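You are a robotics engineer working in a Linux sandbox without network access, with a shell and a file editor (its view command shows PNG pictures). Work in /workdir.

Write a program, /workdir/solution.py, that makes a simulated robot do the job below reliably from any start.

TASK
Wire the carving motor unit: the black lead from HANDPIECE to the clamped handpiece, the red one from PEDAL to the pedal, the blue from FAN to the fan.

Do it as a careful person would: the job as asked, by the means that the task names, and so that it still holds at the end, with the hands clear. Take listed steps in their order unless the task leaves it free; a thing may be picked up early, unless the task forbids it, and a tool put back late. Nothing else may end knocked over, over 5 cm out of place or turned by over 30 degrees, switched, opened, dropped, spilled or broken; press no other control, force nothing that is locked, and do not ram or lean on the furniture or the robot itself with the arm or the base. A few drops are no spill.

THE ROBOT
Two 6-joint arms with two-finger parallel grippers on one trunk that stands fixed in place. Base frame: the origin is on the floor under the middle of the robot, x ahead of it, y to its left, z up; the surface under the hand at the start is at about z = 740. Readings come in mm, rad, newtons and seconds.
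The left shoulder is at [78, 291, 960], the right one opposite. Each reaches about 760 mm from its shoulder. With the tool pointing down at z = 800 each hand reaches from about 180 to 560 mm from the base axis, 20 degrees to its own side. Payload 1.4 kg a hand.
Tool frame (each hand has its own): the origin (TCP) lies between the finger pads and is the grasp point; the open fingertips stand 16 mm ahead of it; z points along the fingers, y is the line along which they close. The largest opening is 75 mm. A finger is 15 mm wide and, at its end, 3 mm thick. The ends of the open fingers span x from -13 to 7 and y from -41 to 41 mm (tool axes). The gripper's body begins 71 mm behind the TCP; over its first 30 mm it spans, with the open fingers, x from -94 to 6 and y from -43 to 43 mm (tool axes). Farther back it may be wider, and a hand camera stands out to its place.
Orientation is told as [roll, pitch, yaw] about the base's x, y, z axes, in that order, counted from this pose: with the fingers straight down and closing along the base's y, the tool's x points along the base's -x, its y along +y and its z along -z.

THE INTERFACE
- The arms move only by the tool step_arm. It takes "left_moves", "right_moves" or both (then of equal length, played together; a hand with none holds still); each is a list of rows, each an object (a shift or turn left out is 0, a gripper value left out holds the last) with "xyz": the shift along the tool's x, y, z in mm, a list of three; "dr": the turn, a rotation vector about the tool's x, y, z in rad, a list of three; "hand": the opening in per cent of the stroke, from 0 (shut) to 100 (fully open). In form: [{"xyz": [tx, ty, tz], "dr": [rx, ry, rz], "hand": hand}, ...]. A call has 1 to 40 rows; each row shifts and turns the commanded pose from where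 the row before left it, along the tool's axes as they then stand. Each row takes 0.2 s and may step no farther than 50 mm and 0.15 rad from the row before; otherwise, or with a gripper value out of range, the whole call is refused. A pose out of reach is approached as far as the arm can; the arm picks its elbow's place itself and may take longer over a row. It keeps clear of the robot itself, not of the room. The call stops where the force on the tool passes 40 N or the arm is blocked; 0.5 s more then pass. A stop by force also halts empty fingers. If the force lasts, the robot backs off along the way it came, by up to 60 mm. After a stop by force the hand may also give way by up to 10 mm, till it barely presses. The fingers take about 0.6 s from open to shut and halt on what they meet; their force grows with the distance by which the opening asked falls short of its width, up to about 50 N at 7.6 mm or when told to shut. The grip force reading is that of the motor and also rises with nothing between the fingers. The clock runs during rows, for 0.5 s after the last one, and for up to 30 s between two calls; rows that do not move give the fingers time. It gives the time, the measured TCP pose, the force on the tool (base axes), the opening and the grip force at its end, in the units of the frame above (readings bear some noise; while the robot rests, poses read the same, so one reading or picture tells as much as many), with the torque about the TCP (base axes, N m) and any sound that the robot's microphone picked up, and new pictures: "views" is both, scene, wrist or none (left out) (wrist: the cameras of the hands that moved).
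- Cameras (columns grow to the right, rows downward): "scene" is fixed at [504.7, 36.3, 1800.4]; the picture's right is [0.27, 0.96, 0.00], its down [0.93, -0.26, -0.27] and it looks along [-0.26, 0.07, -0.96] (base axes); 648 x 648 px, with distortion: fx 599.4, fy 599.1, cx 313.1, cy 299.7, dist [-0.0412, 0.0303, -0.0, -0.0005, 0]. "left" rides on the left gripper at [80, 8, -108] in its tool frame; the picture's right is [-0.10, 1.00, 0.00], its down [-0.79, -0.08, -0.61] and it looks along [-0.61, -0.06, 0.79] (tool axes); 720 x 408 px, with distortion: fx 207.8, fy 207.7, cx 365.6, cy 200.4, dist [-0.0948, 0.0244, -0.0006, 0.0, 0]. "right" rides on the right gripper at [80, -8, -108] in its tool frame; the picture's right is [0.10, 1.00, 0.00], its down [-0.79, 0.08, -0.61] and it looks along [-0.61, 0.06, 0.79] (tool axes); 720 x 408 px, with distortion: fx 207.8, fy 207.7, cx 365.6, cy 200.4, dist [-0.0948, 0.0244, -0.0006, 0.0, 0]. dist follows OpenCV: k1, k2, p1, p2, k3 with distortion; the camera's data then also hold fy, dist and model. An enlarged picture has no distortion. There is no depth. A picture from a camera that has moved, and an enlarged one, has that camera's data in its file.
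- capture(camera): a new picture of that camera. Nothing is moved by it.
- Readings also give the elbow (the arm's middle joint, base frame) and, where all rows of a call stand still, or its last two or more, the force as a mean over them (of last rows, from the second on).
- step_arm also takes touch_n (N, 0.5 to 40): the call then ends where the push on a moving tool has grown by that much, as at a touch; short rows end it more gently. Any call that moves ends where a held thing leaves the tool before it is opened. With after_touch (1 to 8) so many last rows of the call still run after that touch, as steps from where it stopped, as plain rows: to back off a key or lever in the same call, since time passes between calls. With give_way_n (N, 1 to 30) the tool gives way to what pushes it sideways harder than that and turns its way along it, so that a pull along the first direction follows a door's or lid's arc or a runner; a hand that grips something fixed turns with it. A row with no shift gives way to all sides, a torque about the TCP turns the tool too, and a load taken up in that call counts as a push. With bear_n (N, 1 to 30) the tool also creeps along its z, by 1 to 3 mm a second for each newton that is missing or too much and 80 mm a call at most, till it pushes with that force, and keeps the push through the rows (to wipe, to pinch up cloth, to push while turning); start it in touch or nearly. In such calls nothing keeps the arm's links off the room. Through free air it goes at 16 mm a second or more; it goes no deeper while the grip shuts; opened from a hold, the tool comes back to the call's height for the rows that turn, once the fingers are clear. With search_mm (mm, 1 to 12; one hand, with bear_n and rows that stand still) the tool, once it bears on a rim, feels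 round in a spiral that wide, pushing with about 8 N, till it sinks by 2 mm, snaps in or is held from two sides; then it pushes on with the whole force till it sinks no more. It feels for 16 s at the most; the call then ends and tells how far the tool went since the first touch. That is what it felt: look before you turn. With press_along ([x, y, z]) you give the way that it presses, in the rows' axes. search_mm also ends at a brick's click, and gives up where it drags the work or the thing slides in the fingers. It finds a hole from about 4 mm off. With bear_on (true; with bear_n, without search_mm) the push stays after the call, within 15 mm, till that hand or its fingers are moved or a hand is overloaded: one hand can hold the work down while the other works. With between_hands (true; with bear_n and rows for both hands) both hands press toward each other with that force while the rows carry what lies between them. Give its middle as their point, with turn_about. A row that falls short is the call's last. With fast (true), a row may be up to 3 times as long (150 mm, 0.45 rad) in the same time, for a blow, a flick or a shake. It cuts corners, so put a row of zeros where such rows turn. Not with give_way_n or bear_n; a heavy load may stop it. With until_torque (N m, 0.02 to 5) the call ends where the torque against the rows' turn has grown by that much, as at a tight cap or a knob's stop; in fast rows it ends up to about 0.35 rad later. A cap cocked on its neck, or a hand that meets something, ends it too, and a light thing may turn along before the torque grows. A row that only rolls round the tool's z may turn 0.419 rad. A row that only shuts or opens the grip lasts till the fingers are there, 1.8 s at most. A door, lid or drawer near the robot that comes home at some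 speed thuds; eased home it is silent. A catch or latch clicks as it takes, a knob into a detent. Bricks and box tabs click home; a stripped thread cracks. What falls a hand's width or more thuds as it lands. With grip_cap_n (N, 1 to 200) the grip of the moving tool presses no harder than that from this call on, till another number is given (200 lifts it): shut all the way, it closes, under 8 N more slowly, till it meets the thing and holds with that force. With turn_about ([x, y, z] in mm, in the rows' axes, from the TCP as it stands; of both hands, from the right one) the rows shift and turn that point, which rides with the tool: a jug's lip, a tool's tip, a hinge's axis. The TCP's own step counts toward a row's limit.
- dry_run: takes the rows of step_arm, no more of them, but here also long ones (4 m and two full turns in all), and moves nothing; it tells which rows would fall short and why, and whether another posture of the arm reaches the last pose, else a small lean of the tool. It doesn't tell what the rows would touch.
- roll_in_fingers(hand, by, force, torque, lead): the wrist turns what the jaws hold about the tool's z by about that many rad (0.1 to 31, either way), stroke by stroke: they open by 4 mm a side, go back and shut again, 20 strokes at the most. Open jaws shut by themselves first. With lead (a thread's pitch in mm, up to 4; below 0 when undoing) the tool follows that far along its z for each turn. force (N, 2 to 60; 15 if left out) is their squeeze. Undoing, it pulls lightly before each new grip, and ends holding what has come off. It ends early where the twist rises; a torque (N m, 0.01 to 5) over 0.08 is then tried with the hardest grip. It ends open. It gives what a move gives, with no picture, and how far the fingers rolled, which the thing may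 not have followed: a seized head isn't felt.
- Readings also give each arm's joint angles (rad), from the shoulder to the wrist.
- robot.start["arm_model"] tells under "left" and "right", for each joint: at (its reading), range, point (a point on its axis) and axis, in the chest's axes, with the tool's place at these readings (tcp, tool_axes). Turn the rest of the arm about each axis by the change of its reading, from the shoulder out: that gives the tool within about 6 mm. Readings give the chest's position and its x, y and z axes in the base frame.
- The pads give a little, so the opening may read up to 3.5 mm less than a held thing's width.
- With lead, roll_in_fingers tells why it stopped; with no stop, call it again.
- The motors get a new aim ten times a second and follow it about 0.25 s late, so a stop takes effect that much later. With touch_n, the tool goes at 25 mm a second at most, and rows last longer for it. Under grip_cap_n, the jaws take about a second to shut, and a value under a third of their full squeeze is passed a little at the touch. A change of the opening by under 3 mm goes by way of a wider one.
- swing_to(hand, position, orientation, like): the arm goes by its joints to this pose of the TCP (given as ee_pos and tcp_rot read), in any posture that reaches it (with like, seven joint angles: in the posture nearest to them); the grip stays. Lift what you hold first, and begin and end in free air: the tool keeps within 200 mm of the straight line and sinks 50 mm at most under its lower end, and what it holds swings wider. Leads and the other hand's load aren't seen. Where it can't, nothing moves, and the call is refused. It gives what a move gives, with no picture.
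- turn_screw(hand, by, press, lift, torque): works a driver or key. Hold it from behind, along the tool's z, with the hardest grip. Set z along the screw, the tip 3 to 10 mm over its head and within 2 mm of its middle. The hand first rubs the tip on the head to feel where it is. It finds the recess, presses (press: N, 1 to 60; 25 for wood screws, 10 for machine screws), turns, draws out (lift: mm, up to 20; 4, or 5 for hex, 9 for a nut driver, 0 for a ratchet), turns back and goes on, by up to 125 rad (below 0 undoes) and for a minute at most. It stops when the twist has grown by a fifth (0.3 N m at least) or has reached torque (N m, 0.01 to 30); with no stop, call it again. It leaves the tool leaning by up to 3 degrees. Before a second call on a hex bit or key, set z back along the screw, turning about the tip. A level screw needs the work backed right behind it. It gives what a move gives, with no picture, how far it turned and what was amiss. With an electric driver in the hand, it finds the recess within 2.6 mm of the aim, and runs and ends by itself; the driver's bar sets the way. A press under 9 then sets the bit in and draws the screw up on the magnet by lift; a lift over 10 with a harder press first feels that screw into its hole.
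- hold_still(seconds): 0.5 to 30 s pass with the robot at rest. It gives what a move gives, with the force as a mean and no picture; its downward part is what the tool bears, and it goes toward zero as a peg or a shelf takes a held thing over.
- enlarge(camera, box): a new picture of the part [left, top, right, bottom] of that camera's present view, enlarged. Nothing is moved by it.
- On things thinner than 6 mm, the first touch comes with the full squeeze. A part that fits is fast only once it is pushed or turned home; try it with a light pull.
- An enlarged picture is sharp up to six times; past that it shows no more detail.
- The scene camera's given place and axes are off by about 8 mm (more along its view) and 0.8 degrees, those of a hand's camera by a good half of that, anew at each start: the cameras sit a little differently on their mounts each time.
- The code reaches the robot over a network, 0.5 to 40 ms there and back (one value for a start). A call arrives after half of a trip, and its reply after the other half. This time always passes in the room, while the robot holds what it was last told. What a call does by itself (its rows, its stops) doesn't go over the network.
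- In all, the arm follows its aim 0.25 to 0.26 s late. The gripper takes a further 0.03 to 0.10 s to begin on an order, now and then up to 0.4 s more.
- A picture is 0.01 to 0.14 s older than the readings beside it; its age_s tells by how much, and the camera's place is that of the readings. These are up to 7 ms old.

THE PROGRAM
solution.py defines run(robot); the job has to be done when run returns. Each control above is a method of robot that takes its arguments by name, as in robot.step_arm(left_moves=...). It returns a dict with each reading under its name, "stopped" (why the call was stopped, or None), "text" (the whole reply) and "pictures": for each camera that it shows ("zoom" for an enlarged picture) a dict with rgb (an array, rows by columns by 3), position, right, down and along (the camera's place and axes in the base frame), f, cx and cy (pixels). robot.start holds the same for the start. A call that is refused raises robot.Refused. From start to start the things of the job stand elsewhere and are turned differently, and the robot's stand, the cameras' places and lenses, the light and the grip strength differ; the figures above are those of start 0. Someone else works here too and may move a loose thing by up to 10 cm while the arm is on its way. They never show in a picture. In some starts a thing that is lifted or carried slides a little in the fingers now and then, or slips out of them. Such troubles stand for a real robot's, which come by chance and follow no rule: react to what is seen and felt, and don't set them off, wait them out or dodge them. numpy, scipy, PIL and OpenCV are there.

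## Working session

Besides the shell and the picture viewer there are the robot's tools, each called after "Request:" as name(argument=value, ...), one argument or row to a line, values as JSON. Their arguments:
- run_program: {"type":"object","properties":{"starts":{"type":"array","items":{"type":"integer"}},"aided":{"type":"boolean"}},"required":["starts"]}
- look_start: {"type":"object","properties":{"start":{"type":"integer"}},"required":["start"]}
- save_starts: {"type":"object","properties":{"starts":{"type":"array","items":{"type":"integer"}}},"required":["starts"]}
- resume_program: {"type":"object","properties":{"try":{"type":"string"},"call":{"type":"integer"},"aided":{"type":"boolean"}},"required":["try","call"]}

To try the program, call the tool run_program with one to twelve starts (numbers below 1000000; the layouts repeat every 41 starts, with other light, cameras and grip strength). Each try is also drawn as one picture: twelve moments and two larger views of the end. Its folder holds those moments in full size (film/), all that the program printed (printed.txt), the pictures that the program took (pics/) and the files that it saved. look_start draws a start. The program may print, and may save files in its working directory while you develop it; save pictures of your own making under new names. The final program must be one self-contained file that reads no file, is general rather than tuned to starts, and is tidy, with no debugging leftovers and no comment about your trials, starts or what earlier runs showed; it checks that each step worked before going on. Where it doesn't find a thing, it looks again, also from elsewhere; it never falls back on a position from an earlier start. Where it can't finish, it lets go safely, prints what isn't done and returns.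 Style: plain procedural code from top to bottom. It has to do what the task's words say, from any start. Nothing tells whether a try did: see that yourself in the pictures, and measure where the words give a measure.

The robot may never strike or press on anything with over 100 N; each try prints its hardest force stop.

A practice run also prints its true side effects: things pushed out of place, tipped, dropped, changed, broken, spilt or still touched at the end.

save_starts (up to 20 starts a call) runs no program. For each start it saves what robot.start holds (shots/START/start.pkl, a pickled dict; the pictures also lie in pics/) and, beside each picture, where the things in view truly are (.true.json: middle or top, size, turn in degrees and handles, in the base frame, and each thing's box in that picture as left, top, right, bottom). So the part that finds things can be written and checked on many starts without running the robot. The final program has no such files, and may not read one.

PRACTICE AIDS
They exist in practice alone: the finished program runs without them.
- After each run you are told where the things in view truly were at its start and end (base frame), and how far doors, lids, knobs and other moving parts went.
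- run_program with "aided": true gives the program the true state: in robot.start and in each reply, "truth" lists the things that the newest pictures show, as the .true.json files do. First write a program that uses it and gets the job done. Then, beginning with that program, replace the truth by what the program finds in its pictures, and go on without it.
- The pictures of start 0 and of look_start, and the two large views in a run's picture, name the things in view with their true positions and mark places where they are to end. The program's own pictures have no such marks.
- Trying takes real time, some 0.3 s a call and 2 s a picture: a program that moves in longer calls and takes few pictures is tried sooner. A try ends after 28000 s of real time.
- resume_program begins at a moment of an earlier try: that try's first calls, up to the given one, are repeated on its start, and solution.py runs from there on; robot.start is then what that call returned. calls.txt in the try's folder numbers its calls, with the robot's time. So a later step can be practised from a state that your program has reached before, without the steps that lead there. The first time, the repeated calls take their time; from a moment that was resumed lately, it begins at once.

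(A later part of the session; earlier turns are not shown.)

```bash
cd /workdir && cat src/d_plugs.py src/e_plan.py
```

```text
# ---------------------------------------------------------------- leads and plugs

def tints(colours, wood):
    """Colours as shares of the wood's.  Where a bright picture cuts red or green off, they are judged by the blue."""
    for channel, ratio in ((1, 1.4), (0, 1.35)):
        if wood[channel] > CUT_OFF:
            wood[channel] = max(wood[channel], ratio * wood[channel + 1])
    red, green, blue = (colours / wood).transpose(2, 0, 1)
    green = np.maximum(green, blue * (colours[..., 1] > CUT_OFF))
    red = np.maximum(red, green * (blue / green) ** 2.5 * (colours[..., 0] > CUT_OFF))
    return np.dstack([red, green, blue])


def bench_view(picture, low, high, cell, height=PLUG_HALF[2]):
    """The picture laid on the bench between two corners: its points, and masks of wood and of each lead."""
    points = grid((BENCH + height) * Z, X, np.arange(low[0], high[0], cell), Y, np.arange(low[1], high[1], cell))
    colours, shown = sample(picture, points)
    eye, axes = viewpoint(picture)
    rays = (points - eye) @ axes
    shown &= (rays[..., 1] < -0.15 * rays[..., 2]) | (np.abs(rays[..., 0]) > 0.75 * rays[..., 2])
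    shown &= ~at_devices(points, -5)
    bench = shown & on_bench(points)
    view = {"points": points, "cell": cell, "eye": eye, "shown": shown}
    if bench.sum() < 100:
        return dict(view, **{name: bench & False for name in ("wood", *LEADS)})
    tint = tints(cv2.GaussianBlur(colours, (0, 0), 0.7) + 2, np.median(colours[bench] + 2, axis=0))
    view["wood"] = shown & (np.abs(np.log(tint / tint[..., :1])) < [1, 0.15, 0.25]).all(2) & (tint[..., 0] > 0.5)
    weight = (view["wood"] & bench)[..., None].astype(np.float32)
    window = (int(50 / cell),) * 2
    wood_tint = (cv2.blur(tint * weight, window) + 0.02) / (cv2.blur(weight, window)[..., None] + 0.02)
    red, green, blue = (tint / wood_tint).transpose(2, 0, 1)
    shown &= on_bench(points, -2)
    glare = (blue > green) & (green < 1.4) & on_bench(points, 10)
    view["red"] = shown & ((green < 0.75) | glare) & (red > 1.3 * green)
    view["blue"] = shown & (red < 0.75) & (blue - red > 0.45) & (blue > 2.1 * red)
    bluish = cv2.dilate(view["blue"].astype(np.uint8), disc(2 / cell)).astype(bool)
    grey = (red < 0.62) & (blue > 1.2 * red) | (red < 0.8) & (blue > 1.6 * red)
    dark = (red < 0.56) & ~at_devices(points, 11) & on_bench(points, 2)
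    view["black"] = shown & (grey | dark) & ~bluish & ~view["red"]
    for colour in LEADS:
        labels, _ = ndimage.label(cv2.morphologyEx(view[colour].astype(np.uint8), cv2.MORPH_OPEN, disc(1 / cell)))
        view[colour] = (labels > 0) & (np.bincount(labels.ravel())[labels] > 40 / cell ** 2)
    return view


def at_devices(points, margin):
    """Which points lie in the row of devices, its front moved out by margin."""
    return np.any([(points[..., 0] > low[0] - margin) & (points[..., 1] > low[1] - 26) & (points[..., 1] < high[1] + 26)
                   for low, high in device_boxes() if low[2] < BENCH], axis=0)


def on_bench(points, margin=0):
    low, high = state["bench"]
    return ((points[..., :2] > low + margin) & (points[..., :2] < high - margin)).all(-1)


def plug_pattern(view, middle, yaw):
    """What a plug should look like in the view: positive on its outline's inside, negative just outside."""
    reach = int(42 / view["cell"])
    axes = np.array([heading(yaw), heading(yaw + 90), Z])

    def outline(points):
        rays = middle + points @ axes - view["eye"]
        flat = view["eye"] + rays * (middle[2] - view["eye"][2]) / rays[:, 2:] - middle
        hull = cv2.convexHull(np.round((flat[:, 1::-1] / view["cell"] + reach) * 16).astype(np.int32))
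        return cv2.fillConvexPoly(np.zeros((2 * reach + 1,) * 2, np.uint8), hull, 1, shift=4)

    body = outline(np.vstack([corners(0, PLUG_HALF - 2 + 2 * axis) for axis in np.eye(3)]))
    tail = outline(corners(-22 * X, [8, 2, 2])) & ~body
    band = cv2.dilate(body | outline(corners(22 * X, [4, 1, 1])), disc(4 / view["cell"]))
    band &= ~body & ~outline(corners(-22 * X, [8, 4, 4]))
    return ((body + tail) / (body + tail).sum() - band / band.sum()).astype(np.float32)


def disc(radius):
    return cv2.getStructuringElement(cv2.MORPH_ELLIPSE, (2 * int(radius) + 1,) * 2)


def find_plugs(view, colour):
    """The plugs of a colour that lie in the view, best first."""
    others = np.any([view[other] for other in LEADS if other != colour], axis=0) | ~view["shown"]
    edge = int(56 / view["cell"])
    evidence = np.pad(view[colour] + 0.3 * others, edge, constant_values=0.3).astype(np.float32)
    filled = ring_mean(view[colour].astype(np.float32), 0, 9 / view["cell"])
    filled = cv2.GaussianBlur(filled, (0, 0), 3 / view["cell"])
    plugs = []
    for _ in range(8):
        row, column = np.unravel_index(filled.argmax(), filled.shape)
        if filled[row, column] < 0.45:
            break
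        cv2.circle(filled, (int(column), int(row)), int(20 / view["cell"]), 0, -1)
        middle, patch = view["points"][row, column], evidence[row:row + 2 * edge + 1, column:column + 2 * edge + 1]

        def fit(yaw):
            scores = cv2.matchTemplate(patch, plug_pattern(view, middle, yaw), cv2.TM_CCORR)
            shift = (np.array(np.unravel_index(scores.argmax(), scores.shape)) - len(scores) // 2) * view["cell"]
            return {"colour": colour, "score": scores.max(), "middle": middle + np.r_[shift, 0], "yaw": yaw}

        rough = max(map(fit, range(-180, 180, 12)), key=lambda plug: plug["score"])
        yaws = rough["yaw"] + np.arange(-12, 13, 1.5)
        scores = ndimage.gaussian_filter1d([fit(yaw)["score"] for yaw in yaws], 1.5, mode="nearest")
        plugs.append(fit(yaws[scores.argmax()]))
    return distinct([plug for plug in plugs if plug["score"] > 0.55])


def distinct(plugs):
    plugs = sorted(plugs, key=lambda plug: -plug["score"])
    return [plug for index, plug in enumerate(plugs)
            if all(np.linalg.norm(plug["middle"] - better["middle"]) > 22 for better in plugs[:index])]


def measure_bench(views):
    """The corners of the wooden bench top in front of the devices."""
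    wood = np.any([view["wood"] for view in views], axis=0)
    spans = []
    for axis in (1, 0):
        counts = ndimage.median_filter(wood.sum(axis), 9)
        labels, _ = ndimage.label(counts > 0.4 * counts.max())
        spans.append(np.flatnonzero(labels == np.bincount(labels)[1:].argmax() + 1)[[0, -1]])
    low, high = views[0]["points"][tuple(spans)][:, :2]
    return low + 4, np.array([state["bench"][1][0], high[1] - 4])


def note_leads(views):
    """Bring the map of the leads up to date where the views show the bench, trusting the nearer view."""
    points, cell = views[0]["points"], views[0]["cell"]
    spans = [np.where(view["shown"], np.linalg.norm(points - view["eye"], axis=2), np.inf) for view in views]
    trusted = np.array(spans) < np.min(spans, axis=0) + 25
    thin = np.s_[::round(2 / cell), ::round(2 / cell)]
    for colour in LEADS:
        old, new = state["map"][colour], (trusted & [view[colour] for view in views]).any(0)
        hidden = ndimage.map_coordinates(trusted.sum(0), (old - points[0, 0, :2]).T / cell, order=0) == 0
        state["map"][colour] = np.vstack([old[hidden], points[thin][new[thin]][:, :2]])


def loose_plugs(view):
    """The plugs in the view, but for those that stand in sockets."""
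    plugs = [plug for colour in LEADS for plug in find_plugs(view, colour)]
    seated = [state["sockets"][name] - 20 * X - view["eye"] for name in state["plugged"]]
    return [plug for plug in plugs
            if all(np.linalg.norm(np.cross(unit(plug["middle"] - view["eye"]), ray)) > 14 for ray in seated)]


def look_near(hand, plug, reach=60):
    """Look closely at where a plug should lie; how it lies, or None."""
    colour, middle = plug["colour"], plug["middle"]
    picture = shoot(hand, corners(middle, [reach, reach, 0]))
    view = bench_view(picture, middle - 1.5 * reach, middle + 1.5 * reach, 0.5)
    note_leads([view])
    seen = [other for other in loose_plugs(view)
            if other["colour"] == colour and np.linalg.norm(other["middle"] - middle) < reach]
    return min(seen, key=lambda other: np.linalg.norm(other["middle"] - middle) - 100 * other["score"], default=None)


def map_bench(shift=(0, 0, 0)):
    """Look down on the bench with each hand: which sockets are still filled, and the loose plugs by colour."""
    sockets = np.array(list(state["sockets"].values()))
    low, high = sockets.min(0) - [260, 220, 0], sockets.max(0) + [0, 260, 0]
    pictures = []
    for hand in sorted(SIDE, key=lambda hand: tool_pose(hand)[0][2]):
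        middle = np.array([np.median(sockets[:, 0]) - 105, (low[1] + high[1]) / 2 + SIDE[hand] * 200, BENCH])
        travel(hand, middle + [-58, 0, 235] + shift, attitude(15, SIDE[hand] * 5))
        pictures.append(shoot(hand, corners(middle, [120, 270, 0])))
    if "bench" not in state:
        state["bench"] = low[:2] + [130, 220], high[:2] + [100, -260]
        state["bench"] = measure_bench([bench_view(picture, low, high, 1) for picture in pictures])
    for name, picture in itertools.product(sorted(state["plugged"]), pictures):
        if find_holes(picture, state["sockets"][name], 8, 8, 0.5):
            state["plugged"].pop(name, None)
    views = [bench_view(picture, low, high, 1) for picture in pictures]
    note_leads(views)
    plugs = [dict(plug, score=plug["score"] - abs(plug["middle"][1] - view["eye"][1]) / 2000)
             for view in views for plug in loose_plugs(view)]
    return {colour: distinct([plug for plug in plugs if plug["colour"] == colour])[:len(pair - state["plugged"].keys())]
            for colour, pair in LEADS.items()}


# ---------------------------------------------------------------- planning

def room_from_leads(points, skip=None, among=LEADS):
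    """Distance on the bench from each point to the nearest of the leads, but for the one skipped."""
    mapped = np.vstack([[[9999, 9999]]] + [state["map"][colour] for colour in among if colour != skip])
    return cKDTree(mapped).query(points[..., :2])[0]


def usable(hand, places, attitudes, margin, boxes=None):
    """Which of the tool poses the arm reaches with that much room round it."""
    angles, reached = postures(hand, places, attitudes)
    reached[reached] = clearance(hand, angles[reached], OPEN, boxes or obstacles()) > margin
    return reached


def grasp_poses(grasp, middles, yaws):
    """For plugs lying so: where the TCP grips each, where it first looks from, and the tool's axes."""
    frames = attitude(0, np.asarray(yaws) + grasp["flip"], grasp["roll"]) @ FINGERS_DOWN
    axes = frames @ attitude(grasp["lean"])
    forward, up = frames[..., 0], frames[..., 2]
    height = grasp["lift"] + tip_depth(axes, 2 * PLUG_HALF[1]) - PLUG_HALF[2]
    places = middles - grasp["ahead"] * forward + up * (height / up[..., 2])[..., None]
    return places, places + 75 * up + max(0, 25 - 0.7 * grasp["lean"]) * forward, axes


def graspable(grasp, middles, yaws, margin=5):
    """Which of the plugs lying so can be gripped with that grasp."""
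    places, overs, axes = grasp_poses(grasp, np.reshape(middles, (-1, 3)), np.atleast_1d(yaws))
    good = np.ones(len(places), bool)
    for share in (0, 1, 0.3, 0.6):
        if good.any():
            good[good] = usable(grasp["hand"], (places + share * (overs - places))[good], axes[good], margin)
    return good


def surely_graspable(grasp, plug):
    return graspable(grasp, [plug["middle"]] * 2, [plug["yaw"] - 3, plug["yaw"] + 3]).all()


def mishaps(grasp):
    """How often a like grasp has failed since the last plug went in."""
    return sum(other["hand"] == grasp["hand"] and abs(other["lean"] - grasp["lean"]) < 4 for other in state["failed"])


def plugging_grasps(name):
    """The grasps with which a hand can press a plug home into the socket, best first."""
    socket, grasps = state["sockets"][name], []
    for hand in sorted(SIDE, key=lambda hand: -SIDE[hand] * socket[1]):
        for lean in (36, 44, 27, 48, 18):
            for ahead in (15, 18):
                grasp = {"hand": hand, "lean": lean, "ahead": ahead, "roll": 0, "flip": 0, "lift": 0}
                place, _, axes = grasp_poses(dict(grasp, lean=lean + NOSE_UP), socket - PLUG_HALF[0] * X, 0)
                if usable(hand, place + [[0, 0, 0], [-30, 0, 0], [-30, 27, 32], [-30, -27, 32]], [axes] * 4, 5).all():
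                    grasps.append(grasp)
                    break
    return sorted(grasps, key=lambda grasp: (mishaps(grasp), grasp["ahead"]))


def room_for_fingers(colour, middles, yaws, among=LEADS):
    """Distance from the axis of each plug lying so to the other leads."""
    along = attitude(0, np.atleast_1d(yaws))[:, None, :, 0] * np.linspace(-16, 20, 7)[:, None]
    return room_from_leads(np.reshape(middles, (-1, 1, 3)) + along, colour, among).min(1)


def is_crowded(plug, slack=0, among=LEADS):
    """Whether another lead lies where the open fingers come down beside the plug."""
    return room_for_fingers(plug["colour"], plug["middle"], plug["yaw"], among)[0] < OPEN / 2 + 3 - slack


def plan_plugging(plug, name):
    """A grasp that takes the plug straight into the socket, or None.

    Other leads matter less after each shift, but not if this one has yet to be hoisted.
    """
    if is_crowded(plug, 5 * len(state["laid"]) * (partner(name) in state["plugged"])):
        return None
    return next((grasp for grasp in plugging_grasps(name) if surely_graspable(grasp, plug)), None)


def shifting_grasps(plug):
    """The grasps that can lift the plug where it lies, with the fingertips above other leads: (cost, grasp)."""
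    along, across, crowding = heading(plug["yaw"]), heading(plug["yaw"] + 90), {}
    for offset in (0, -5, 5, -9, 9):
        pads = grid(plug["middle"], along, np.array([-6, 0, 6]) + offset, across, [-8, 0, 8])
        crowding[offset] = abs(offset) + 6 * max(0, 5 - room_from_leads(pads, plug["colour"]).min())
    offset = min(crowding, key=crowding.get)
    grasps = []
    choices = itertools.product(SIDE, (0, 15, 30, 45), (0, 12, -12, 24, -24), (0, 180), (4, 8.5))
    for hand, lean, roll, flip, lift in choices:
        grasp = {"hand": hand, "lean": lean, "ahead": 2 + lean / 10 + (offset if flip else -offset),
                 "roll": roll, "flip": flip, "lift": lift - abs(roll) / 8}
        grasps.append((1.5 * abs(roll) + flip / 4 + abs(lean - 15) / 3 + 20 * (lift - 4) + 25 * mishaps(grasp), grasp))
    return sorted(grasps, key=lambda pair: pair[0])


def resting_spots(plug, name):
    """Where the plug might be laid so that it can be gripped for its socket: middles, headings and costs."""
    forward, aside, turned = np.meshgrid([-240, -180, -120, -80, -50, -30, -15, 0, 20, 40, 60, 80, 100, 120, 140, 170],
                                         [-140, -110, -85, -65, -45, -22, 0, 22, 45, 65, 85, 110, 140],
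                                         np.arange(-120, 121, 15))
    middles = plug["middle"] + np.outer(forward, heading(plug["yaw"])) + np.outer(aside, heading(plug["yaw"] + 90))
    yaws = plug["yaw"] + turned.ravel()
    backward = np.maximum(0, -np.cos(np.radians(yaws)))
    socket, anchor = state["sockets"][name], state["sockets"][partner(name)]
    # The springy cable trails behind a plug drawn aside; pushed back, it bows and turns the plug to the devices.
    pushed, drawn = np.maximum(0, -forward), np.maximum(0, forward)
    trailing = np.degrees(np.arctan2(aside, 110 + np.abs(aside) / 2 + drawn))
    strain = turned - trailing + np.clip(plug["yaw"] + trailing, -5.5 * np.sqrt(pushed), 5.5 * np.sqrt(pushed))
    anchored = partner(name) in state["plugged"]
    costs = (pushed + 0.4 * drawn + 0.6 * np.abs(aside) + strain ** 2 / (3 if anchored else 8)).ravel()
    free = on_bench(middles, 40) & ~at_devices(middles, 18)
    fits, roomy = np.zeros((2, len(yaws)), bool)
    for grasp, (good, margin) in itertools.product(plugging_grasps(name), ((fits, 8), (roomy, 17))):
        untried = free & ~good & (costs < 500) & (backward < 0.7)
        if untried.any():
            good[untried] = graspable(grasp, middles[untried], yaws[untried], margin)
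    costs += ndimage.convolve1d(1.0 - fits.reshape(turned.shape), [10, 45, 60, 45, 10]).ravel() + 50 * ~roomy
    costs += ~fits * (2 * np.linalg.norm(middles - socket + 55 * X, axis=1) + 900 * backward)
    for laid in state["laid"]:
        costs += 150 * (np.linalg.norm(middles - laid["middle"], axis=1) + np.abs(yaws - laid["yaw"]) < 30)
    costs += 6 * np.maximum(0, 28 - room_for_fingers(plug["colour"], middles, yaws))
    if anchored:
        costs += 60 * strands_between(middles[:, 1], name, 20)
        costs += 2 * np.maximum(0, np.linalg.norm(middles - anchor + 40 * X, axis=1) - LEAD_REACH)
        # A plug that points at the robot is turned away from its lead's other end, or the cable coils up.
        costs += 900 * backward * (np.sin(np.radians(yaws)) * (anchor - socket)[1] > 0)
    else:
        # A loose lead may lie under a plugged one; lifted over that, it would be wound round it.
        costs += 300 * (strands_between(middles[:, 1], name) != strands_between(plug["middle"][1], name))
    best = np.flatnonzero(free)[np.argsort(costs[free])[:200]]
    return middles[best], yaws[best], costs[best]


def plan_shift(plug, name):
    """How to lay the plug where it can be gripped for its socket: the grasp and the plug as laid, or None."""
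    state["laid"].append(plug)
    middles, yaws, costs = resting_spots(plug, name)
    best, least = None, np.inf
    for cost, grasp in shifting_grasps(plug):
        hopeful = np.flatnonzero(costs + cost < least)
        if len(hopeful) and surely_graspable(grasp, plug):
            hopeful = hopeful[graspable(dict(grasp, roll=0), middles[hopeful], yaws[hopeful], 8)]
            if len(hopeful):
                spot = hopeful[costs[hopeful].argmin()]
                best, least = (grasp, dict(plug, middle=middles[spot], yaw=yaws[spot])), cost + costs[spot]
    return best


def landing_spot(name, aside):
    """Where to lay a hanging plug before its socket, toward the given side: free of other leads and easy to grip."""
    spots = grid(under(name), X, [-70, -60, -85, -100, -120], aside, [45, 20, 70]).reshape(-1, 3)
    yaws = np.full(len(spots), -25 * aside[1])
    merit = np.minimum(room_for_fingers(colour_for(name), spots, yaws), 30) - np.arange(len(spots))
    merit += 30 * np.any([graspable(grasp, spots, yaws, 12) for grasp in plugging_grasps(name)], axis=0)
    merit += 100 * on_bench(spots, 60)
    for earlier in state["landings"]:
        merit -= 20 * (np.linalg.norm(spots - earlier, axis=1) < 20)
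    state["landings"].append(spots[merit.argmax()])
    return state["landings"][-1]


def under(name):
    """The middle of a plug that lay on the bench right under the socket."""
    return np.r_[state["sockets"][name][:2], BENCH + PLUG_HALF[2]]


def colour_for(name):
    return next(colour for colour, pair in LEADS.items() if name in pair)


def partner(name):
    return next(pair[1 - pair.index(name)] for pair in LEADS.values() if name in pair)


def strands_between(y, name, margin=0):
    """How many plugged-in cable ends cross the bench between y and both sockets of this socket's lead."""
    low, high = sorted(state["sockets"][end][1] for end in (name, partner(name)))
    strands, y = np.array([state["sockets"][other][1] for other in state["plugged"]]), np.asarray(y)[..., None]
    return ((y - margin < strands) & (strands < low) | (high < strands) & (strands < y + margin)).sum(-1)


def is_lost(name, assigned):
    """Whether the plug for this socket is out of sight, or lies where no hand can grip it."""
    plug = assigned.get(name)
    return plug is None or not any(surely_graspable(grasp, plug) for _, grasp in shifting_grasps(plug))


def is_trapped(name, assigned):
    """Whether the plug for this socket is lost, or lies beyond a lead that is plugged in."""
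    return is_lost(name, assigned) or strands_between(assigned[name]["middle"][1], name, 30) > 0


def plan_clearing(name, assigned, again):
    """A plug and a grasp by which to hoist a loose lead that keeps this socket's plug from being taken, or None.

    At a first try only a lead heaped round the plug counts, and its own if that is trapped.
    """
    plug, ends = assigned[name], []
    if plan_plugging(plug, name):
        return None
    for colour, pair in LEADS.items():
        loose = [assigned[end] for end in pair if end in assigned and partner(end) not in state["plugged"]]
        if name in pair:
            hinders = again or is_trapped(name, assigned)
        else:
            heaped = sum(np.linalg.norm(end["middle"] - plug["middle"]) < 120 for end in loose) == 2
            hinders = heaped or again and is_crowded(plug, among=[colour])
        ends += [end for end in loose if hinders and not is_crowded(end, among=map(colour_for, state["plugged"]))]
    choices = [(cost + 40 * is_crowded(end), end, grasp)
               for end in ends for cost, grasp in shifting_grasps(end) if not grasp["flip"]]
    choices.sort(key=lambda choice: choice[0])
    return next(((end, grasp) for _, end, grasp in choices if surely_graspable(grasp, end)), None)


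def assign_plugs(loose):
    """Which loose plug is for which free socket: the shortest ways in all.  Its cable stands in for an unseen plug."""
    assigned = {}
    for colour, pair in LEADS.items():
        free = [name for name in pair if name not in state["plugged"]]
        places = [plug["middle"][:2] for plug in loose[colour]]
        if len(state["map"][colour]):
            places.append(np.median(state["map"][colour], axis=0))
        orders = list(itertools.permutations(free))
        ways = [sum(np.sum((place - state["sockets"][name][:2]) ** 2) for name, place in zip(names, places))
                for names in orders]
        assigned.update(zip(orders[np.argmin(ways)], loose[colour]))
    return assigned
```

View /workdir/runs/050_start1024/film.png

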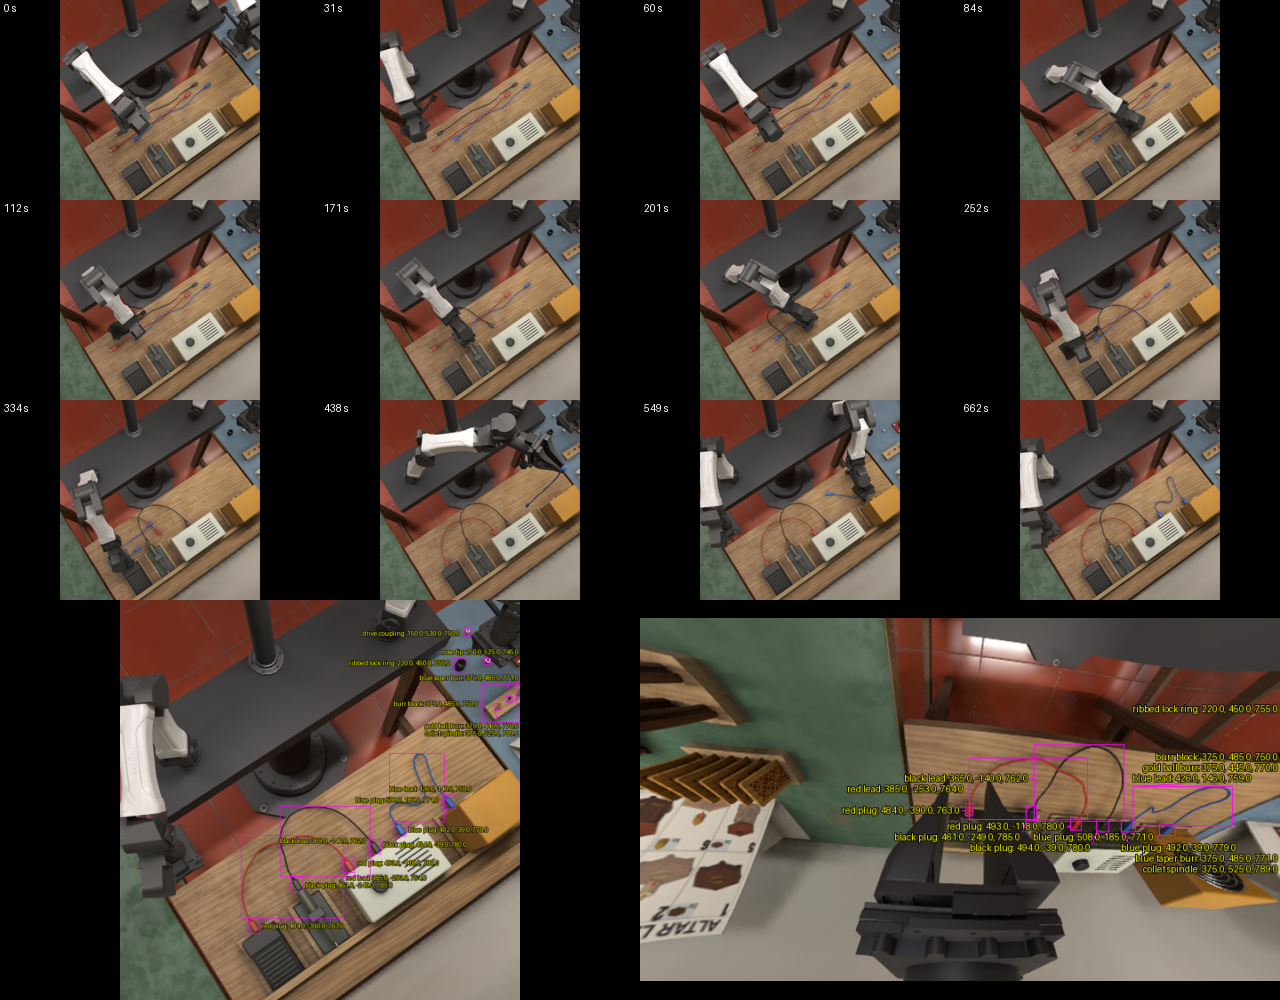

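```bash
cd /workdir && wc -c runs/04[89]_start*/printed.txt runs/050_start*/printed.txt | tail -40 | awk '$1>0'; ls runs/050_start1024/pics | tail -6; cat mz.py mapsof.py
```

```text
339_zoom.json
339_zoom.png
360_zoom.json
360_zoom.png
362_zoom.json
362_zoom.png
import sys,cv2,numpy as np,glob
run,cols,scale=sys.argv[1],int(sys.argv[2]),float(sys.argv[3]); ims=[]
for n in sys.argv[4:]:
    im=cv2.imread(glob.glob('runs/%s/pics/%03d_*.png'%(run,int(n)))[0]); im=cv2.resize(im,(int(720*scale),int(408*scale)),interpolation=cv2.INTER_AREA)
    im=(255*(im/235.).clip(0,1)**.75).astype(np.uint8); cv2.putText(im,n,(3,14),0,.5,(0,255,255),1); ims.append(im)
ims+=[ims[0]*0]*(-len(ims)%cols)
cv2.imwrite('tmp/m.png',np.vstack([np.hstack(ims[k:k+cols]) for k in range(0,len(ims),cols)]))
# montage of all pictures after the survey in an unaided run (skipping the second of each pair)
import sys,glob,json,os,subprocess
run=sys.argv[1]; lo,hi=int(sys.argv[2]),int(sys.argv[3]); ns=sorted(int(os.path.basename(f).split('_')[0]) for f in glob.glob('runs/%s/pics/*_zoom.png'%run))
ns=[n for n in ns if lo<=n<=hi]; print(len(ns))
subprocess.run(['python','mz.py',run,sys.argv[4],sys.argv[5]]+[str(n) for n in ns])
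```

Request:
run_program(
  starts=[1036,1037,1038,1039,1040,1057,1061,1065,1048,1044,1098,1106],
  aided=false,
)

```text
start 1036: the program ran to its end; ended at 604 s after 320 calls; force stops 0; side effects: none; picture: runs/051_start1036/film.png
truly, at the start (base frame, mm): red lead middle [380.0, -158.0, 744.0]; red plug middle [317.0, 62.0, 748.0], turned -69.0 degrees; red plug middle [415.0, -384.0, 747.0], turned 13.0 degrees; blue lead middle [355.0, 9.0, 743.0]; blue plug middle [332.0, 238.0, 747.0], turned -86.0 degrees; blue plug middle [376.0, -219.0, 747.0], turned 88.0 degrees; black lead middle [325.0, -102.0, 743.0]; black plug middle [293.0, 125.0, 747.0], turned 116.0 degrees; black plug middle [359.0, -330.0, 747.0], turned 88.0 degrees; clamped handpiece middle [504.0, -250.0, 772.0], turned -90.0 degrees; carving motor unit middle [521.0, -40.0, 800.0], turned -90.0 degrees; speed pedal middle [516.0, -390.0, 765.0], turned -90.0 degrees; dust fan middle [529.0, 220.0, 837.0], turned -90.0 degrees
truly, at the end (base frame, mm): red lead middle [335.0, -258.0, 757.0]; red plug middle [444.0, -118.0, 779.0], turned -90.0 degrees; red plug middle [434.0, -390.0, 762.0], turned -173.0 degrees; blue lead middle [333.0, 118.0, 762.0]; blue plug middle [458.0, 185.0, 771.0], turned -14.0 degrees; blue plug middle [444.0, 38.0, 779.0], turned 7.0 degrees; black lead middle [316.0, -141.0, 761.0]; black plug middle [445.0, -40.0, 779.0], turned -90.0 degrees; black plug middle [411.0, -250.0, 785.0], turned -177.0 degrees; gold ball burr middle [325.0, 445.0, 770.0], turned -90.0 degrees; blue taper burr middle [325.0, 485.0, 771.0], turned -90.0 degrees; collet spindle middle [325.0, 525.0, 789.0], turned -90.0 degrees; burr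 block middle [325.0, 485.0, 750.0], turned -90.0 degrees; speed pedal middle [517.0, -390.0, 765.0], turned -90.0 degrees; dust fan middle [529.0, 220.0, 837.0], turned -90.0 degrees; carving tool leaflet middle [519.0, 630.0, 873.0], turned -90.0 degrees

start 1037: the program ran to its end; ended at 633 s after 325 calls; force stops 0; side effects: none; picture: runs/051_start1037/film.png
truly, at the start (base frame, mm): red lead middle [477.0, -36.0, 743.0]; red plug middle [509.0, 192.0, 747.0], turned 60.0 degrees; red plug middle [440.0, -263.0, 747.0], turned -3.0 degrees; blue lead middle [481.0, 251.0, 743.0]; blue plug middle [531.0, 475.0, 747.0], turned 85.0 degrees; blue plug middle [419.0, 29.0, 748.0], turned -107.0 degrees; black lead middle [437.0, 74.0, 743.0]; black plug middle [418.0, 302.0, 747.0], turned -43.0 degrees; black plug middle [469.0, -153.0, 748.0], turned -76.0 degrees; ribbed lock ring middle [270.0, 650.0, 755.0], turned -90.0 degrees; gold ball burr middle [425.0, 645.0, 770.0], turned -90.0 degrees; blue taper burr middle [425.0, 685.0, 771.0], turned -90.0 degrees; drive coupling middle [200.0, 730.0, 750.0], turned -90.0 degrees; nose tip middle [300.0, 725.0, 745.0], turned -90.0 degrees; burr block middle [425.0, 685.0, 750.0], turned -90.0 degrees; collet spindle middle [425.0, 725.0, 789.0], turned -90.0 degrees
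truly, at the end (base frame, mm): red lead middle [437.0, -56.0, 758.0]; red plug middle [544.0, 82.0, 780.0], turned 48.0 degrees; red plug middle [535.0, -190.0, 763.0], turned 175.0 degrees; blue lead middle [432.0, 321.0, 762.0]; blue plug middle [558.0, 385.0, 771.0], turned -3.0 degrees; blue plug middle [543.0, 238.0, 778.0], turned -3.0 degrees; black lead middle [416.0, 63.0, 762.0]; black plug middle [544.0, 160.0, 780.0], turned 44.0 degrees; black plug middle [510.0, -50.0, 785.0], turned -89.0 degrees; lantern post middle [297.0, -650.0, 810.0], turned 0.0 degrees; lantern post middle [343.0, -650.0, 810.0], turned 0.0 degrees; pierced panel middle [460.0, -600.0, 794.0], turned 0.0 degrees; ribbed lock ring middle [270.0, 650.0, 755.0], turned -90.0 degrees; gold ball burr middle [425.0, 645.0, 770.0], turned -90.0 degrees; pierced panel middle [460.0, -630.0, 794.0], turned 0.0 degrees; pierced panel middle [460.0, -660.0, 794.0], turned 0.0 degrees

start 1038: the program ran to its end; ended at 619 s after 331 calls; force stops 0; side effects: none; picture: runs/051_start1038/film.png
truly, at the start (base frame, mm): red lead middle [378.0, -87.0, 745.0]; red plug middle [413.0, 138.0, 748.0], turned -99.0 degrees; red plug middle [354.0, -313.0, 747.0], turned -70.0 degrees; blue lead middle [379.0, 214.0, 743.0]; blue plug middle [382.0, 444.0, 747.0], turned 97.0 degrees; blue plug middle [364.0, -15.0, 747.0], turned 39.0 degrees; black lead middle [388.0, -20.0, 743.0]; black plug middle [406.0, 208.0, 747.0], turned 14.0 degrees; black plug middle [374.0, -248.0, 747.0], turned 6.0 degrees; gold ball burr middle [325.0, 595.0, 770.0], turned -90.0 degrees; blue taper burr middle [325.0, 635.0, 771.0], turned -90.0 degrees; ribbed lock ring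 middle [170.0, 600.0, 755.0], turned -90.0 degrees; clamped handpiece middle [504.0, -100.0, 772.0], turned -90.0 degrees; burr block middle [325.0, 635.0, 750.0], turned -90.0 degrees; collet spindle middle [325.0, 675.0, 789.0], turned -90.0 degrees; dust fan middle [529.0, 370.0, 837.0], turned -90.0 degrees
truly, at the end (base frame, mm): red lead middle [335.0, -107.0, 757.0]; red plug middle [444.0, 32.0, 779.0], turned -90.0 degrees; red plug middle [434.0, -240.0, 762.0], turned -167.0 degrees; blue lead middle [332.0, 270.0, 762.0]; blue plug middle [458.0, 335.0, 771.0], turned -2.0 degrees; blue plug middle [444.0, 188.0, 780.0], turned -7.0 degrees; black lead middle [316.0, 9.0, 758.0]; black plug middle [444.0, 110.0, 780.0], turned 20.0 degrees; black plug middle [410.0, -101.0, 785.0], turned 105.0 degrees; gold ball burr middle [325.0, 595.0, 770.0], turned -90.0 degrees; dust fan middle [529.0, 370.0, 837.0], turned -90.0 degrees; blue taper burr middle [325.0, 635.0, 771.0], turned -90.0 degrees; pierced panel middle [360.0, -650.0, 794.0], turned 0.0 degrees; burr block middle [325.0, 635.0, 750.0], turned -90.0 degrees; lantern post middle [243.0, -700.0, 810.0], turned 0.0 degrees; collet spindle middle [325.0, 675.0, 789.0], turned -90.0 degrees

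start 1039: the program ran to its end; ended at 612 s after 311 calls; force stops 0; side effects: none; picture: runs/051_start1039/film.png
truly, at the start (base frame, mm): red lead middle [484.0, 82.0, 743.0]; red plug middle [434.0, 307.0, 747.0], turned 90.0 degrees; red plug middle [512.0, -145.0, 747.0], turned 81.0 degrees; blue lead middle [430.0, 212.0, 744.0]; blue plug middle [380.0, 436.0, 747.0], turned -31.0 degrees; blue plug middle [479.0, -12.0, 747.0], turned -106.0 degrees; black lead middle [405.0, 230.0, 743.0]; black plug middle [418.0, 458.0, 747.0], turned -102.0 degrees; black plug middle [392.0, 1.0, 747.0], turned 30.0 degrees; lantern post middle [297.0, -650.0, 810.0], turned 0.0 degrees; lantern post middle [343.0, -650.0, 810.0], turned 0.0 degrees; pierced panel middle [460.0, -600.0, 794.0], turned 0.0 degrees; pierced panel middle [460.0, -630.0, 794.0], turned 0.0 degrees; pierced panel middle [460.0, -660.0, 794.0], turned 0.0 degrees; post block middle [320.0, -695.0, 752.0], turned -90.0 degrees; lantern post middle [343.0, -740.0, 810.0], turned 0.0 degrees
truly, at the end (base frame, mm): red lead middle [436.0, -57.0, 759.0]; red plug middle [544.0, 82.0, 780.0], turned -90.0 degrees; red plug middle [535.0, -190.0, 763.0], turned 130.0 degrees; blue lead middle [432.0, 319.0, 761.0]; blue plug middle [558.0, 385.0, 771.0], turned 5.0 degrees; blue plug middle [543.0, 238.0, 778.0], turned -3.0 degrees; black lead middle [415.0, 61.0, 761.0]; black plug middle [543.0, 160.0, 779.0], turned -90.0 degrees; black plug middle [510.0, -49.0, 786.0], turned -38.0 degrees; lantern post middle [297.0, -650.0, 810.0], turned 0.0 degrees; lantern post middle [343.0, -650.0, 810.0], turned 0.0 degrees; pierced panel middle [460.0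, -600.0, 794.0], turned 0.0 degrees; pierced panel middle [460.0, -630.0, 794.0], turned 0.0 degrees; gold ball burr middle [425.0, 645.0, 770.0], turned -90.0 degrees; pierced panel middle [460.0, -660.0, 794.0], turned 0.0 degrees; post block middle [320.0, -695.0, 752.0], turned -90.0 degrees

start 1040: the program ran to its end; ended at 645 s after 340 calls; force stops 0; side effects: none; picture: runs/051_start1040/film.png
truly, at the start (base frame, mm): red lead middle [380.0, -37.0, 743.0]; red plug middle [432.0, 186.0, 747.0], turned 20.0 degrees; red plug middle [348.0, -265.0, 747.0], turned -44.0 degrees; blue lead middle [376.0, 247.0, 744.0]; blue plug middle [348.0, 474.0, 747.0], turned -41.0 degrees; blue plug middle [411.0, 21.0, 748.0], turned -83.0 degrees; black lead middle [351.0, 47.0, 743.0]; black plug middle [422.0, 263.0, 747.0], turned -135.0 degrees; black plug middle [289.0, -172.0, 747.0], turned -86.0 degrees; carving motor unit middle [521.0, 110.0, 800.0], turned -90.0 degrees; clamped handpiece middle [505.0, -100.0, 772.0], turned -90.0 degrees; dust fan middle [529.0, 370.0, 837.0], turned -90.0 degrees; speed pedal middle [517.0, -240.0, 765.0], turned -90.0 degrees
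truly, at the end (base frame, mm): red lead middle [336.0, -104.0, 757.0]; red plug middle [443.0, 32.0, 780.0], turned 6.0 degrees; red plug middle [434.0, -240.0, 762.0], turned -166.0 degrees; blue lead middle [332.0, 270.0, 763.0]; blue plug middle [459.0, 335.0, 772.0], turned -24.0 degrees; blue plug middle [443.0, 188.0, 780.0], turned -11.0 degrees; black lead middle [315.0, 9.0, 762.0]; black plug middle [444.0, 110.0, 780.0], turned -90.0 degrees; black plug middle [410.0, -99.0, 785.0], turned 68.0 degrees; gold ball burr middle [325.0, 595.0, 770.0], turned -90.0 degrees; dust fan middle [529.0, 370.0, 837.0], turned -90.0 degrees; blue taper burr middle [325.0, 635.0, 771.0], turned -90.0 degrees; ribbed lock ring middle [170.0, 600.0, 755.0], turned -90.0 degrees; pierced panel middle [360.0, -650.0, 794.0], turned 0.0 degrees; burr block middle [325.0, 635.0, 750.0], turned -90.0 degrees; lantern post middle [243.0, -700.0, 810.0], turned 0.0 degrees

start 1057: the program ran to its end; ended at 663 s after 323 calls; force stops 0; side effects: none; picture: runs/051_start1057/film.png
truly, at the start (base frame, mm): red lead middle [304.0, -91.0, 744.0]; red plug middle [349.0, 134.0, 752.0], turned 10.0 degrees; red plug middle [280.0, -319.0, 747.0], turned 145.0 degrees; blue lead middle [358.0, 199.0, 743.0]; blue plug middle [323.0, 427.0, 747.0], turned 97.0 degrees; blue plug middle [393.0, -28.0, 747.0], turned 115.0 degrees; black lead middle [331.0, 61.0, 743.0]; black plug middle [299.0, 284.0, 747.0], turned -173.0 degrees; black plug middle [353.0, -164.0, 747.0], turned -79.0 degrees; clamped handpiece middle [505.0, -150.0, 772.0], turned -90.0 degrees; carving motor unit middle [521.0, 60.0, 800.0], turned -90.0 degrees; speed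 pedal middle [517.0, -290.0, 765.0], turned -90.0 degrees; dust fan middle [529.0, 320.0, 837.0], turned -90.0 degrees
truly, at the end (base frame, mm): red lead middle [338.0, -162.0, 758.0]; red plug middle [434.0, -290.0, 762.0], turned 90.0 degrees; red plug middle [443.0, -18.0, 779.0], turned 90.0 degrees; blue lead middle [332.0, 219.0, 762.0]; blue plug middle [459.0, 284.0, 771.0], turned -9.0 degrees; blue plug middle [443.0, 138.0, 778.0], turned -8.0 degrees; black lead middle [317.0, -42.0, 758.0]; black plug middle [443.0, 60.0, 780.0], turned -90.0 degrees; black plug middle [411.0, -150.0, 785.0], turned 4.0 degrees; gold ball burr middle [325.0, 545.0, 770.0], turned -90.0 degrees; blue taper burr middle [325.0, 585.0, 771.0], turned -90.0 degrees; burr block middle [325.0, 585.0, 750.0], turned -90.0 degrees; collet spindle middle [325.0, 625.0, 789.0], turned -90.0 degrees; dust fan middle [529.0, 320.0, 837.0], turned -90.0 degrees; drive coupling middle [100.0, 630.0, 750.0], turned -90.0 degrees; speed pedal middle [518.0, -290.0, 765.0], turned -90.0 degrees

start 1061: the program ran to its end; ended at 640 s after 344 calls; force stops 0; side effects: none; picture: runs/051_start1061/film.png
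truly, at the start (base frame, mm): red lead middle [302.0, -156.0, 743.0]; red plug middle [284.0, 74.0, 747.0], turned 9.0 degrees; red plug middle [320.0, -385.0, 747.0], turned 26.0 degrees; blue lead middle [328.0, 123.0, 743.0]; blue plug middle [294.0, 350.0, 747.0], turned 111.0 degrees; blue plug middle [362.0, -105.0, 747.0], turned 127.0 degrees; black lead middle [333.0, -82.0, 743.0]; black plug middle [299.0, 146.0, 747.0], turned 101.0 degrees; black plug middle [367.0, -309.0, 747.0], turned 45.0 degrees; carving motor unit middle [471.0, 10.0, 800.0], turned -90.0 degrees; clamped handpiece middle [454.0, -200.0, 772.0], turned -90.0 degrees; speed pedal middle [466.0, -340.0, 765.0], turned -90.0 degrees; dust fan middle [479.0, 270.0, 837.0], turned -90.0 degrees
truly, at the end (base frame, mm): red lead middle [285.0, -208.0, 757.0]; red plug middle [394.0, -68.0, 779.0], turned -90.0 degrees; red plug middle [384.0, -340.0, 762.0], turned 173.0 degrees; blue lead middle [282.0, 169.0, 763.0]; blue plug middle [407.0, 235.0, 771.0], turned -30.0 degrees; blue plug middle [394.0, 88.0, 780.0], turned -27.0 degrees; black lead middle [265.0, -97.0, 761.0]; black plug middle [394.0, 10.0, 780.0], turned -90.0 degrees; black plug middle [361.0, -200.0, 785.0], turned 162.0 degrees; gold ball burr middle [275.0, 495.0, 770.0], turned -90.0 degrees; blue taper burr middle [275.0, 535.0, 771.0], turned -90.0 degrees; collet spindle middle [275.0, 575.0, 789.0], turned -90.0 degrees; burr block middle [275.0, 535.0, 750.0], turned -90.0 degrees; dust fan middle [479.0, 270.0, 837.0], turned -90.0 degrees; speed pedal middle [467.0, -340.0, 765.0], turned -90.0 degrees; clamped handpiece middle [455.0, -200.0, 772.0], turned -90.0 degrees

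start 1065: the program ran to its end; ended at 652 s after 318 calls; force stops 0; side effects: none; picture: runs/051_start1065/film.png
truly, at the start (base frame, mm): red lead middle [386.0, -175.0, 744.0]; red plug middle [372.0, 53.0, 747.0], turned -103.0 degrees; red plug middle [388.0, -405.0, 747.0], turned 10.0 degrees; blue lead middle [398.0, -59.0, 743.0]; blue plug middle [389.0, 169.0, 747.0], turned -66.0 degrees; blue plug middle [408.0, -286.0, 747.0], turned -72.0 degrees; black lead middle [343.0, -114.0, 743.0]; black plug middle [347.0, 115.0, 747.0], turned 92.0 degrees; black plug middle [339.0, -344.0, 747.0], turned 36.0 degrees; carving motor unit middle [572.0, -40.0, 800.0], turned -90.0 degrees; clamped handpiece middle [555.0, -250.0, 772.0], turned -90.0 degrees; speed pedal middle [567.0, -390.0, 765.0], turned -90.0 degrees; dust fan middle [579.0, 220.0, 837.0], turned -90.0 degrees
truly, at the end (base frame, mm): red lead middle [386.0, -243.0, 780.0]; red plug middle [493.0, -118.0, 780.0], turned -159.0 degrees; red plug middle [484.0, -389.0, 764.0], turned -75.0 degrees; blue lead middle [385.0, 103.0, 771.0]; blue plug middle [508.0, 185.0, 771.0], turned -11.0 degrees; blue plug middle [493.0, 39.0, 779.0], turned 11.0 degrees; black lead middle [366.0, -136.0, 768.0]; black plug middle [494.0, -40.0, 780.0], turned -90.0 degrees; black plug middle [460.0, -249.0, 785.0], turned -75.0 degrees; ribbed lock ring middle [220.0, 450.0, 755.0], turned -90.0 degrees; gold ball burr middle [375.0, 445.0, 770.0], turned -90.0 degrees; blue taper burr middle [375.0, 485.0, 771.0], turned -90.0 degrees; collet spindle middle [375.0, 525.0, 789.0], turned -90.0 degrees; burr block middle [375.0, 485.0, 750.0], turned -90.0 degrees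; drive coupling middle [150.0, 530.0, 750.0], turned -90.0 degrees; speed pedal middle [568.0, -390.0, 765.0], turned -90.0 degrees

start 1048: the program ran to its end; ended at 802 s after 437 calls; force stops 0; side effects: none; picture: runs/051_start1048/film.png
truly, at the start (base frame, mm): red lead middle [433.0, -146.0, 744.0]; red plug middle [403.0, 81.0, 747.0], turned -59.0 degrees; red plug middle [467.0, -373.0, 747.0], turned -156.0 degrees; blue lead middle [436.0, -78.0, 744.0]; blue plug middle [452.0, 149.0, 747.0], turned 6.0 degrees; blue plug middle [393.0, -295.0, 748.0], turned -128.0 degrees; black lead middle [450.0, 14.0, 743.0]; black plug middle [479.0, 241.0, 747.0], turned -85.0 degrees; black plug middle [424.0, -212.0, 747.0], turned -180.0 degrees; clamped handpiece middle [555.0, -250.0, 772.0], turned -90.0 degrees; speed pedal middle [567.0, -390.0, 765.0], turned -90.0 degrees; carving motor unit middle [572.0, -40.0, 800.0], turned -90.0 degrees; dust fan middle [579.0, 220.0, 837.0], turned -90.0 degrees
truly, at the end (base frame, mm): red lead middle [385.0, -258.0, 757.0]; red plug middle [493.0, -118.0, 779.0], turned -89.0 degrees; red plug middle [484.0, -390.0, 762.0], turned -166.0 degrees; blue lead middle [397.0, 128.0, 757.0]; blue plug middle [509.0, 185.0, 771.0], turned 90.0 degrees; blue plug middle [494.0, 38.0, 780.0], turned 89.0 degrees; black lead middle [366.0, -141.0, 757.0]; black plug middle [493.0, -40.0, 780.0], turned 17.0 degrees; black plug middle [460.0, -250.0, 785.0], turned -147.0 degrees; gold ball burr middle [375.0, 445.0, 770.0], turned -90.0 degrees; ribbed lock ring middle [220.0, 450.0, 755.0], turned -90.0 degrees; blue taper burr middle [375.0, 485.0, 771.0], turned -90.0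 degrees; collet spindle middle [375.0, 525.0, 789.0], turned -90.0 degrees; nose tip middle [250.0, 525.0, 745.0], turned -90.0 degrees; burr block middle [375.0, 485.0, 750.0], turned -90.0 degrees; speed pedal middle [568.0, -390.0, 765.0], turned -90.0 degrees

start 1044: the program ran to its end; ended at 848 s after 458 calls; force stops 0; side effects: none; picture: runs/051_start1044/film.png
truly, at the start (base frame, mm): red lead middle [354.0, 11.0, 744.0]; red plug middle [322.0, 239.0, 747.0], turned -83.0 degrees; red plug middle [372.0, -219.0, 747.0], turned 53.0 degrees; blue lead middle [346.0, 125.0, 743.0]; blue plug middle [387.0, 351.0, 747.0], turned 99.0 degrees; blue plug middle [304.0, -101.0, 747.0], turned -138.0 degrees; black lead middle [275.0, -5.0, 743.0]; black plug middle [290.0, 224.0, 747.0], turned 90.0 degrees; black plug middle [259.0, -234.0, 747.0], turned 59.0 degrees; carving motor unit middle [471.0, 110.0, 800.0], turned -90.0 degrees; clamped handpiece middle [455.0, -100.0, 772.0], turned -90.0 degrees; dust fan middle [479.0, 370.0, 837.0], turned -90.0 degrees; speed pedal middle [467.0, -240.0, 765.0], turned -90.0 degrees
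truly, at the end (base frame, mm): red lead middle [286.0, -107.0, 758.0]; red plug middle [394.0, 32.0, 780.0], turned -90.0 degrees; red plug middle [385.0, -241.0, 763.0], turned -101.0 degrees; blue lead middle [282.0, 266.0, 763.0]; blue plug middle [408.0, 334.0, 771.0], turned 73.0 degrees; blue plug middle [394.0, 188.0, 779.0], turned -4.0 degrees; black lead middle [266.0, 9.0, 758.0]; black plug middle [393.0, 110.0, 779.0], turned -30.0 degrees; black plug middle [360.0, -101.0, 785.0], turned 33.0 degrees; dust fan middle [479.0, 370.0, 837.0], turned -90.0 degrees; gold ball burr middle [275.0, 595.0, 770.0], turned -90.0 degrees; pierced panel middle [310.0, -650.0, 794.0], turned 0.0 degrees; burr block middle [275.0, 635.0, 750.0], turned -90.0 degrees; pierced panel middle [310.0, -680.0, 794.0], turned 0.0 degrees; collet spindle middle [275.0, 675.0, 789.0], turned -90.0 degrees; speed pedal middle [468.0, -241.0, 765.0], turned -90.0 degrees

start 1098: the program ran to its end; ended at 904 s after 425 calls; force stops 0; side effects: none; picture: runs/051_start1098/film.png
truly, at the start (base frame, mm): red lead middle [304.0, -91.0, 744.0]; red plug middle [349.0, 134.0, 752.0], turned 10.0 degrees; red plug middle [279.0, -319.0, 747.0], turned 145.0 degrees; blue lead middle [358.0, 199.0, 743.0]; blue plug middle [323.0, 426.0, 747.0], turned 97.0 degrees; blue plug middle [393.0, -28.0, 747.0], turned 115.0 degrees; black lead middle [331.0, 61.0, 743.0]; black plug middle [299.0, 284.0, 747.0], turned -173.0 degrees; black plug middle [353.0, -164.0, 747.0], turned -79.0 degrees; clamped handpiece middle [504.0, -150.0, 772.0], turned -90.0 degrees; carving motor unit middle [521.0, 60.0, 800.0], turned -90.0 degrees; speed pedal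 middle [516.0, -290.0, 765.0], turned -90.0 degrees; dust fan middle [529.0, 320.0, 837.0], turned -90.0 degrees
truly, at the end (base frame, mm): red lead middle [340.0, -154.0, 760.0]; red plug middle [444.0, -18.0, 780.0], turned 107.0 degrees; red plug middle [434.0, -290.0, 763.0], turned -90.0 degrees; blue lead middle [334.0, 229.0, 760.0]; blue plug middle [458.0, 285.0, 771.0], turned -91.0 degrees; blue plug middle [443.0, 138.0, 780.0], turned 21.0 degrees; black lead middle [316.0, -48.0, 761.0]; black plug middle [443.0, 60.0, 780.0], turned -90.0 degrees; black plug middle [410.0, -150.0, 785.0], turned 0.0 degrees; gold ball burr middle [325.0, 545.0, 770.0], turned -90.0 degrees; blue taper burr middle [325.0, 585.0, 771.0], turned -90.0 degrees; ribbed lock ring middle [170.0, 550.0, 755.0], turned -90.0 degrees; burr block middle [325.0, 585.0, 750.0], turned -90.0 degrees; collet spindle middle [325.0, 625.0, 789.0], turned -90.0 degrees; dust fan middle [529.0, 320.0, 837.0], turned -90.0 degrees; drive coupling middle [100.0, 630.0, 750.0], turned -90.0 degrees

start 1106: the program ran to its end; ended at 690 s after 336 calls; force stops 0; side effects: none; picture: runs/051_start1106/film.png
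truly, at the start (base frame, mm): red lead middle [386.0, -175.0, 744.0]; red plug middle [372.0, 53.0, 747.0], turned -103.0 degrees; red plug middle [388.0, -405.0, 747.0], turned 10.0 degrees; blue lead middle [398.0, -59.0, 743.0]; blue plug middle [389.0, 169.0, 747.0], turned -66.0 degrees; blue plug middle [408.0, -286.0, 747.0], turned -72.0 degrees; black lead middle [343.0, -114.0, 743.0]; black plug middle [347.0, 115.0, 747.0], turned 92.0 degrees; black plug middle [339.0, -344.0, 747.0], turned 36.0 degrees; gold ball burr middle [375.0, 445.0, 770.0], turned -90.0 degrees; blue taper burr middle [375.0, 485.0, 771.0], turned -90.0 degrees; ribbed lock ring middle [220.0, 450.0, 755.0], turned -90.0 degrees; burr block middle [375.0, 485.0, 750.0], turned -90.0 degrees; collet spindle middle [375.0, 525.0, 789.0], turned -90.0 degrees; dust fan middle [579.0, 220.0, 837.0], turned -90.0 degrees; nose tip middle [250.0, 525.0, 745.0], turned -90.0 degrees
truly, at the end (base frame, mm): red lead middle [386.0, -253.0, 762.0]; red plug middle [493.0, -118.0, 781.0], turned -162.0 degrees; red plug middle [484.0, -390.0, 762.0], turned 176.0 degrees; blue lead middle [414.0, 134.0, 760.0]; blue plug middle [494.0, 39.0, 780.0], turned -91.0 degrees; blue plug middle [509.0, 185.0, 772.0], turned 7.0 degrees; black lead middle [365.0, -148.0, 761.0]; black plug middle [493.0, -40.0, 779.0], turned -90.0 degrees; black plug middle [460.0, -250.0, 786.0], turned -29.0 degrees; ribbed lock ring middle [220.0, 450.0, 755.0], turned -90.0 degrees; gold ball burr middle [375.0, 445.0, 770.0], turned -90.0 degrees; blue taper burr middle [375.0, 485.0, 771.0], turned -90.0 degrees; nose tip middle [250.0, 525.0, 745.0], turned -90.0 degrees; collet spindle middle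 [375.0, 525.0, 789.0], turned -90.0 degrees; burr block middle [375.0, 485.0, 750.0], turned -90.0 degrees; speed pedal middle [568.0, -390.0, 765.0], turned -90.0 degrees
```

```bash
cd /workdir && cat runs/04[89]_start*/printed.txt runs/05[01]_start*/printed.txt | wc -c; for d in runs/04[89]_start* runs/05[01]_start*; do cmp -s $d/solution.py solution.py || echo differs $d; done; for d in runs/04[89]_start* runs/05[01]_start*; do echo -n "$(basename $d | sed 's/.*start//'):$(grep -c hold_still $d/calls.txt) "; done; echo; grep -hv -E "^[0-9]+ [0-9.]+ s [a-z_]+$" runs/04[89]_start*/calls.txt runs/05[01]_start*/calls.txt | head; python mapsof.py 051_start1098 55 430 7 0.3
```

```text
0
1000:3 1001:3 1002:3 1003:3 1004:3 1005:3 1006:3 1007:6 1008:3 1009:3 1010:3 1011:3 1012:3 1013:3 1014:3 1015:3 1016:3 1017:3 1018:3 1019:3 1020:6 1021:3 1022:3 1023:3 1024:4 1025:3 1026:3 1027:3 1028:3 1029:3 1030:3 1031:4 1032:3 1033:3 1034:3 1035:3 1036:3 1037:3 1038:3 1039:3 1040:3 1044:4 1048:4 1057:4 1061:3 1065:4 1098:5 1106:4 
51
```

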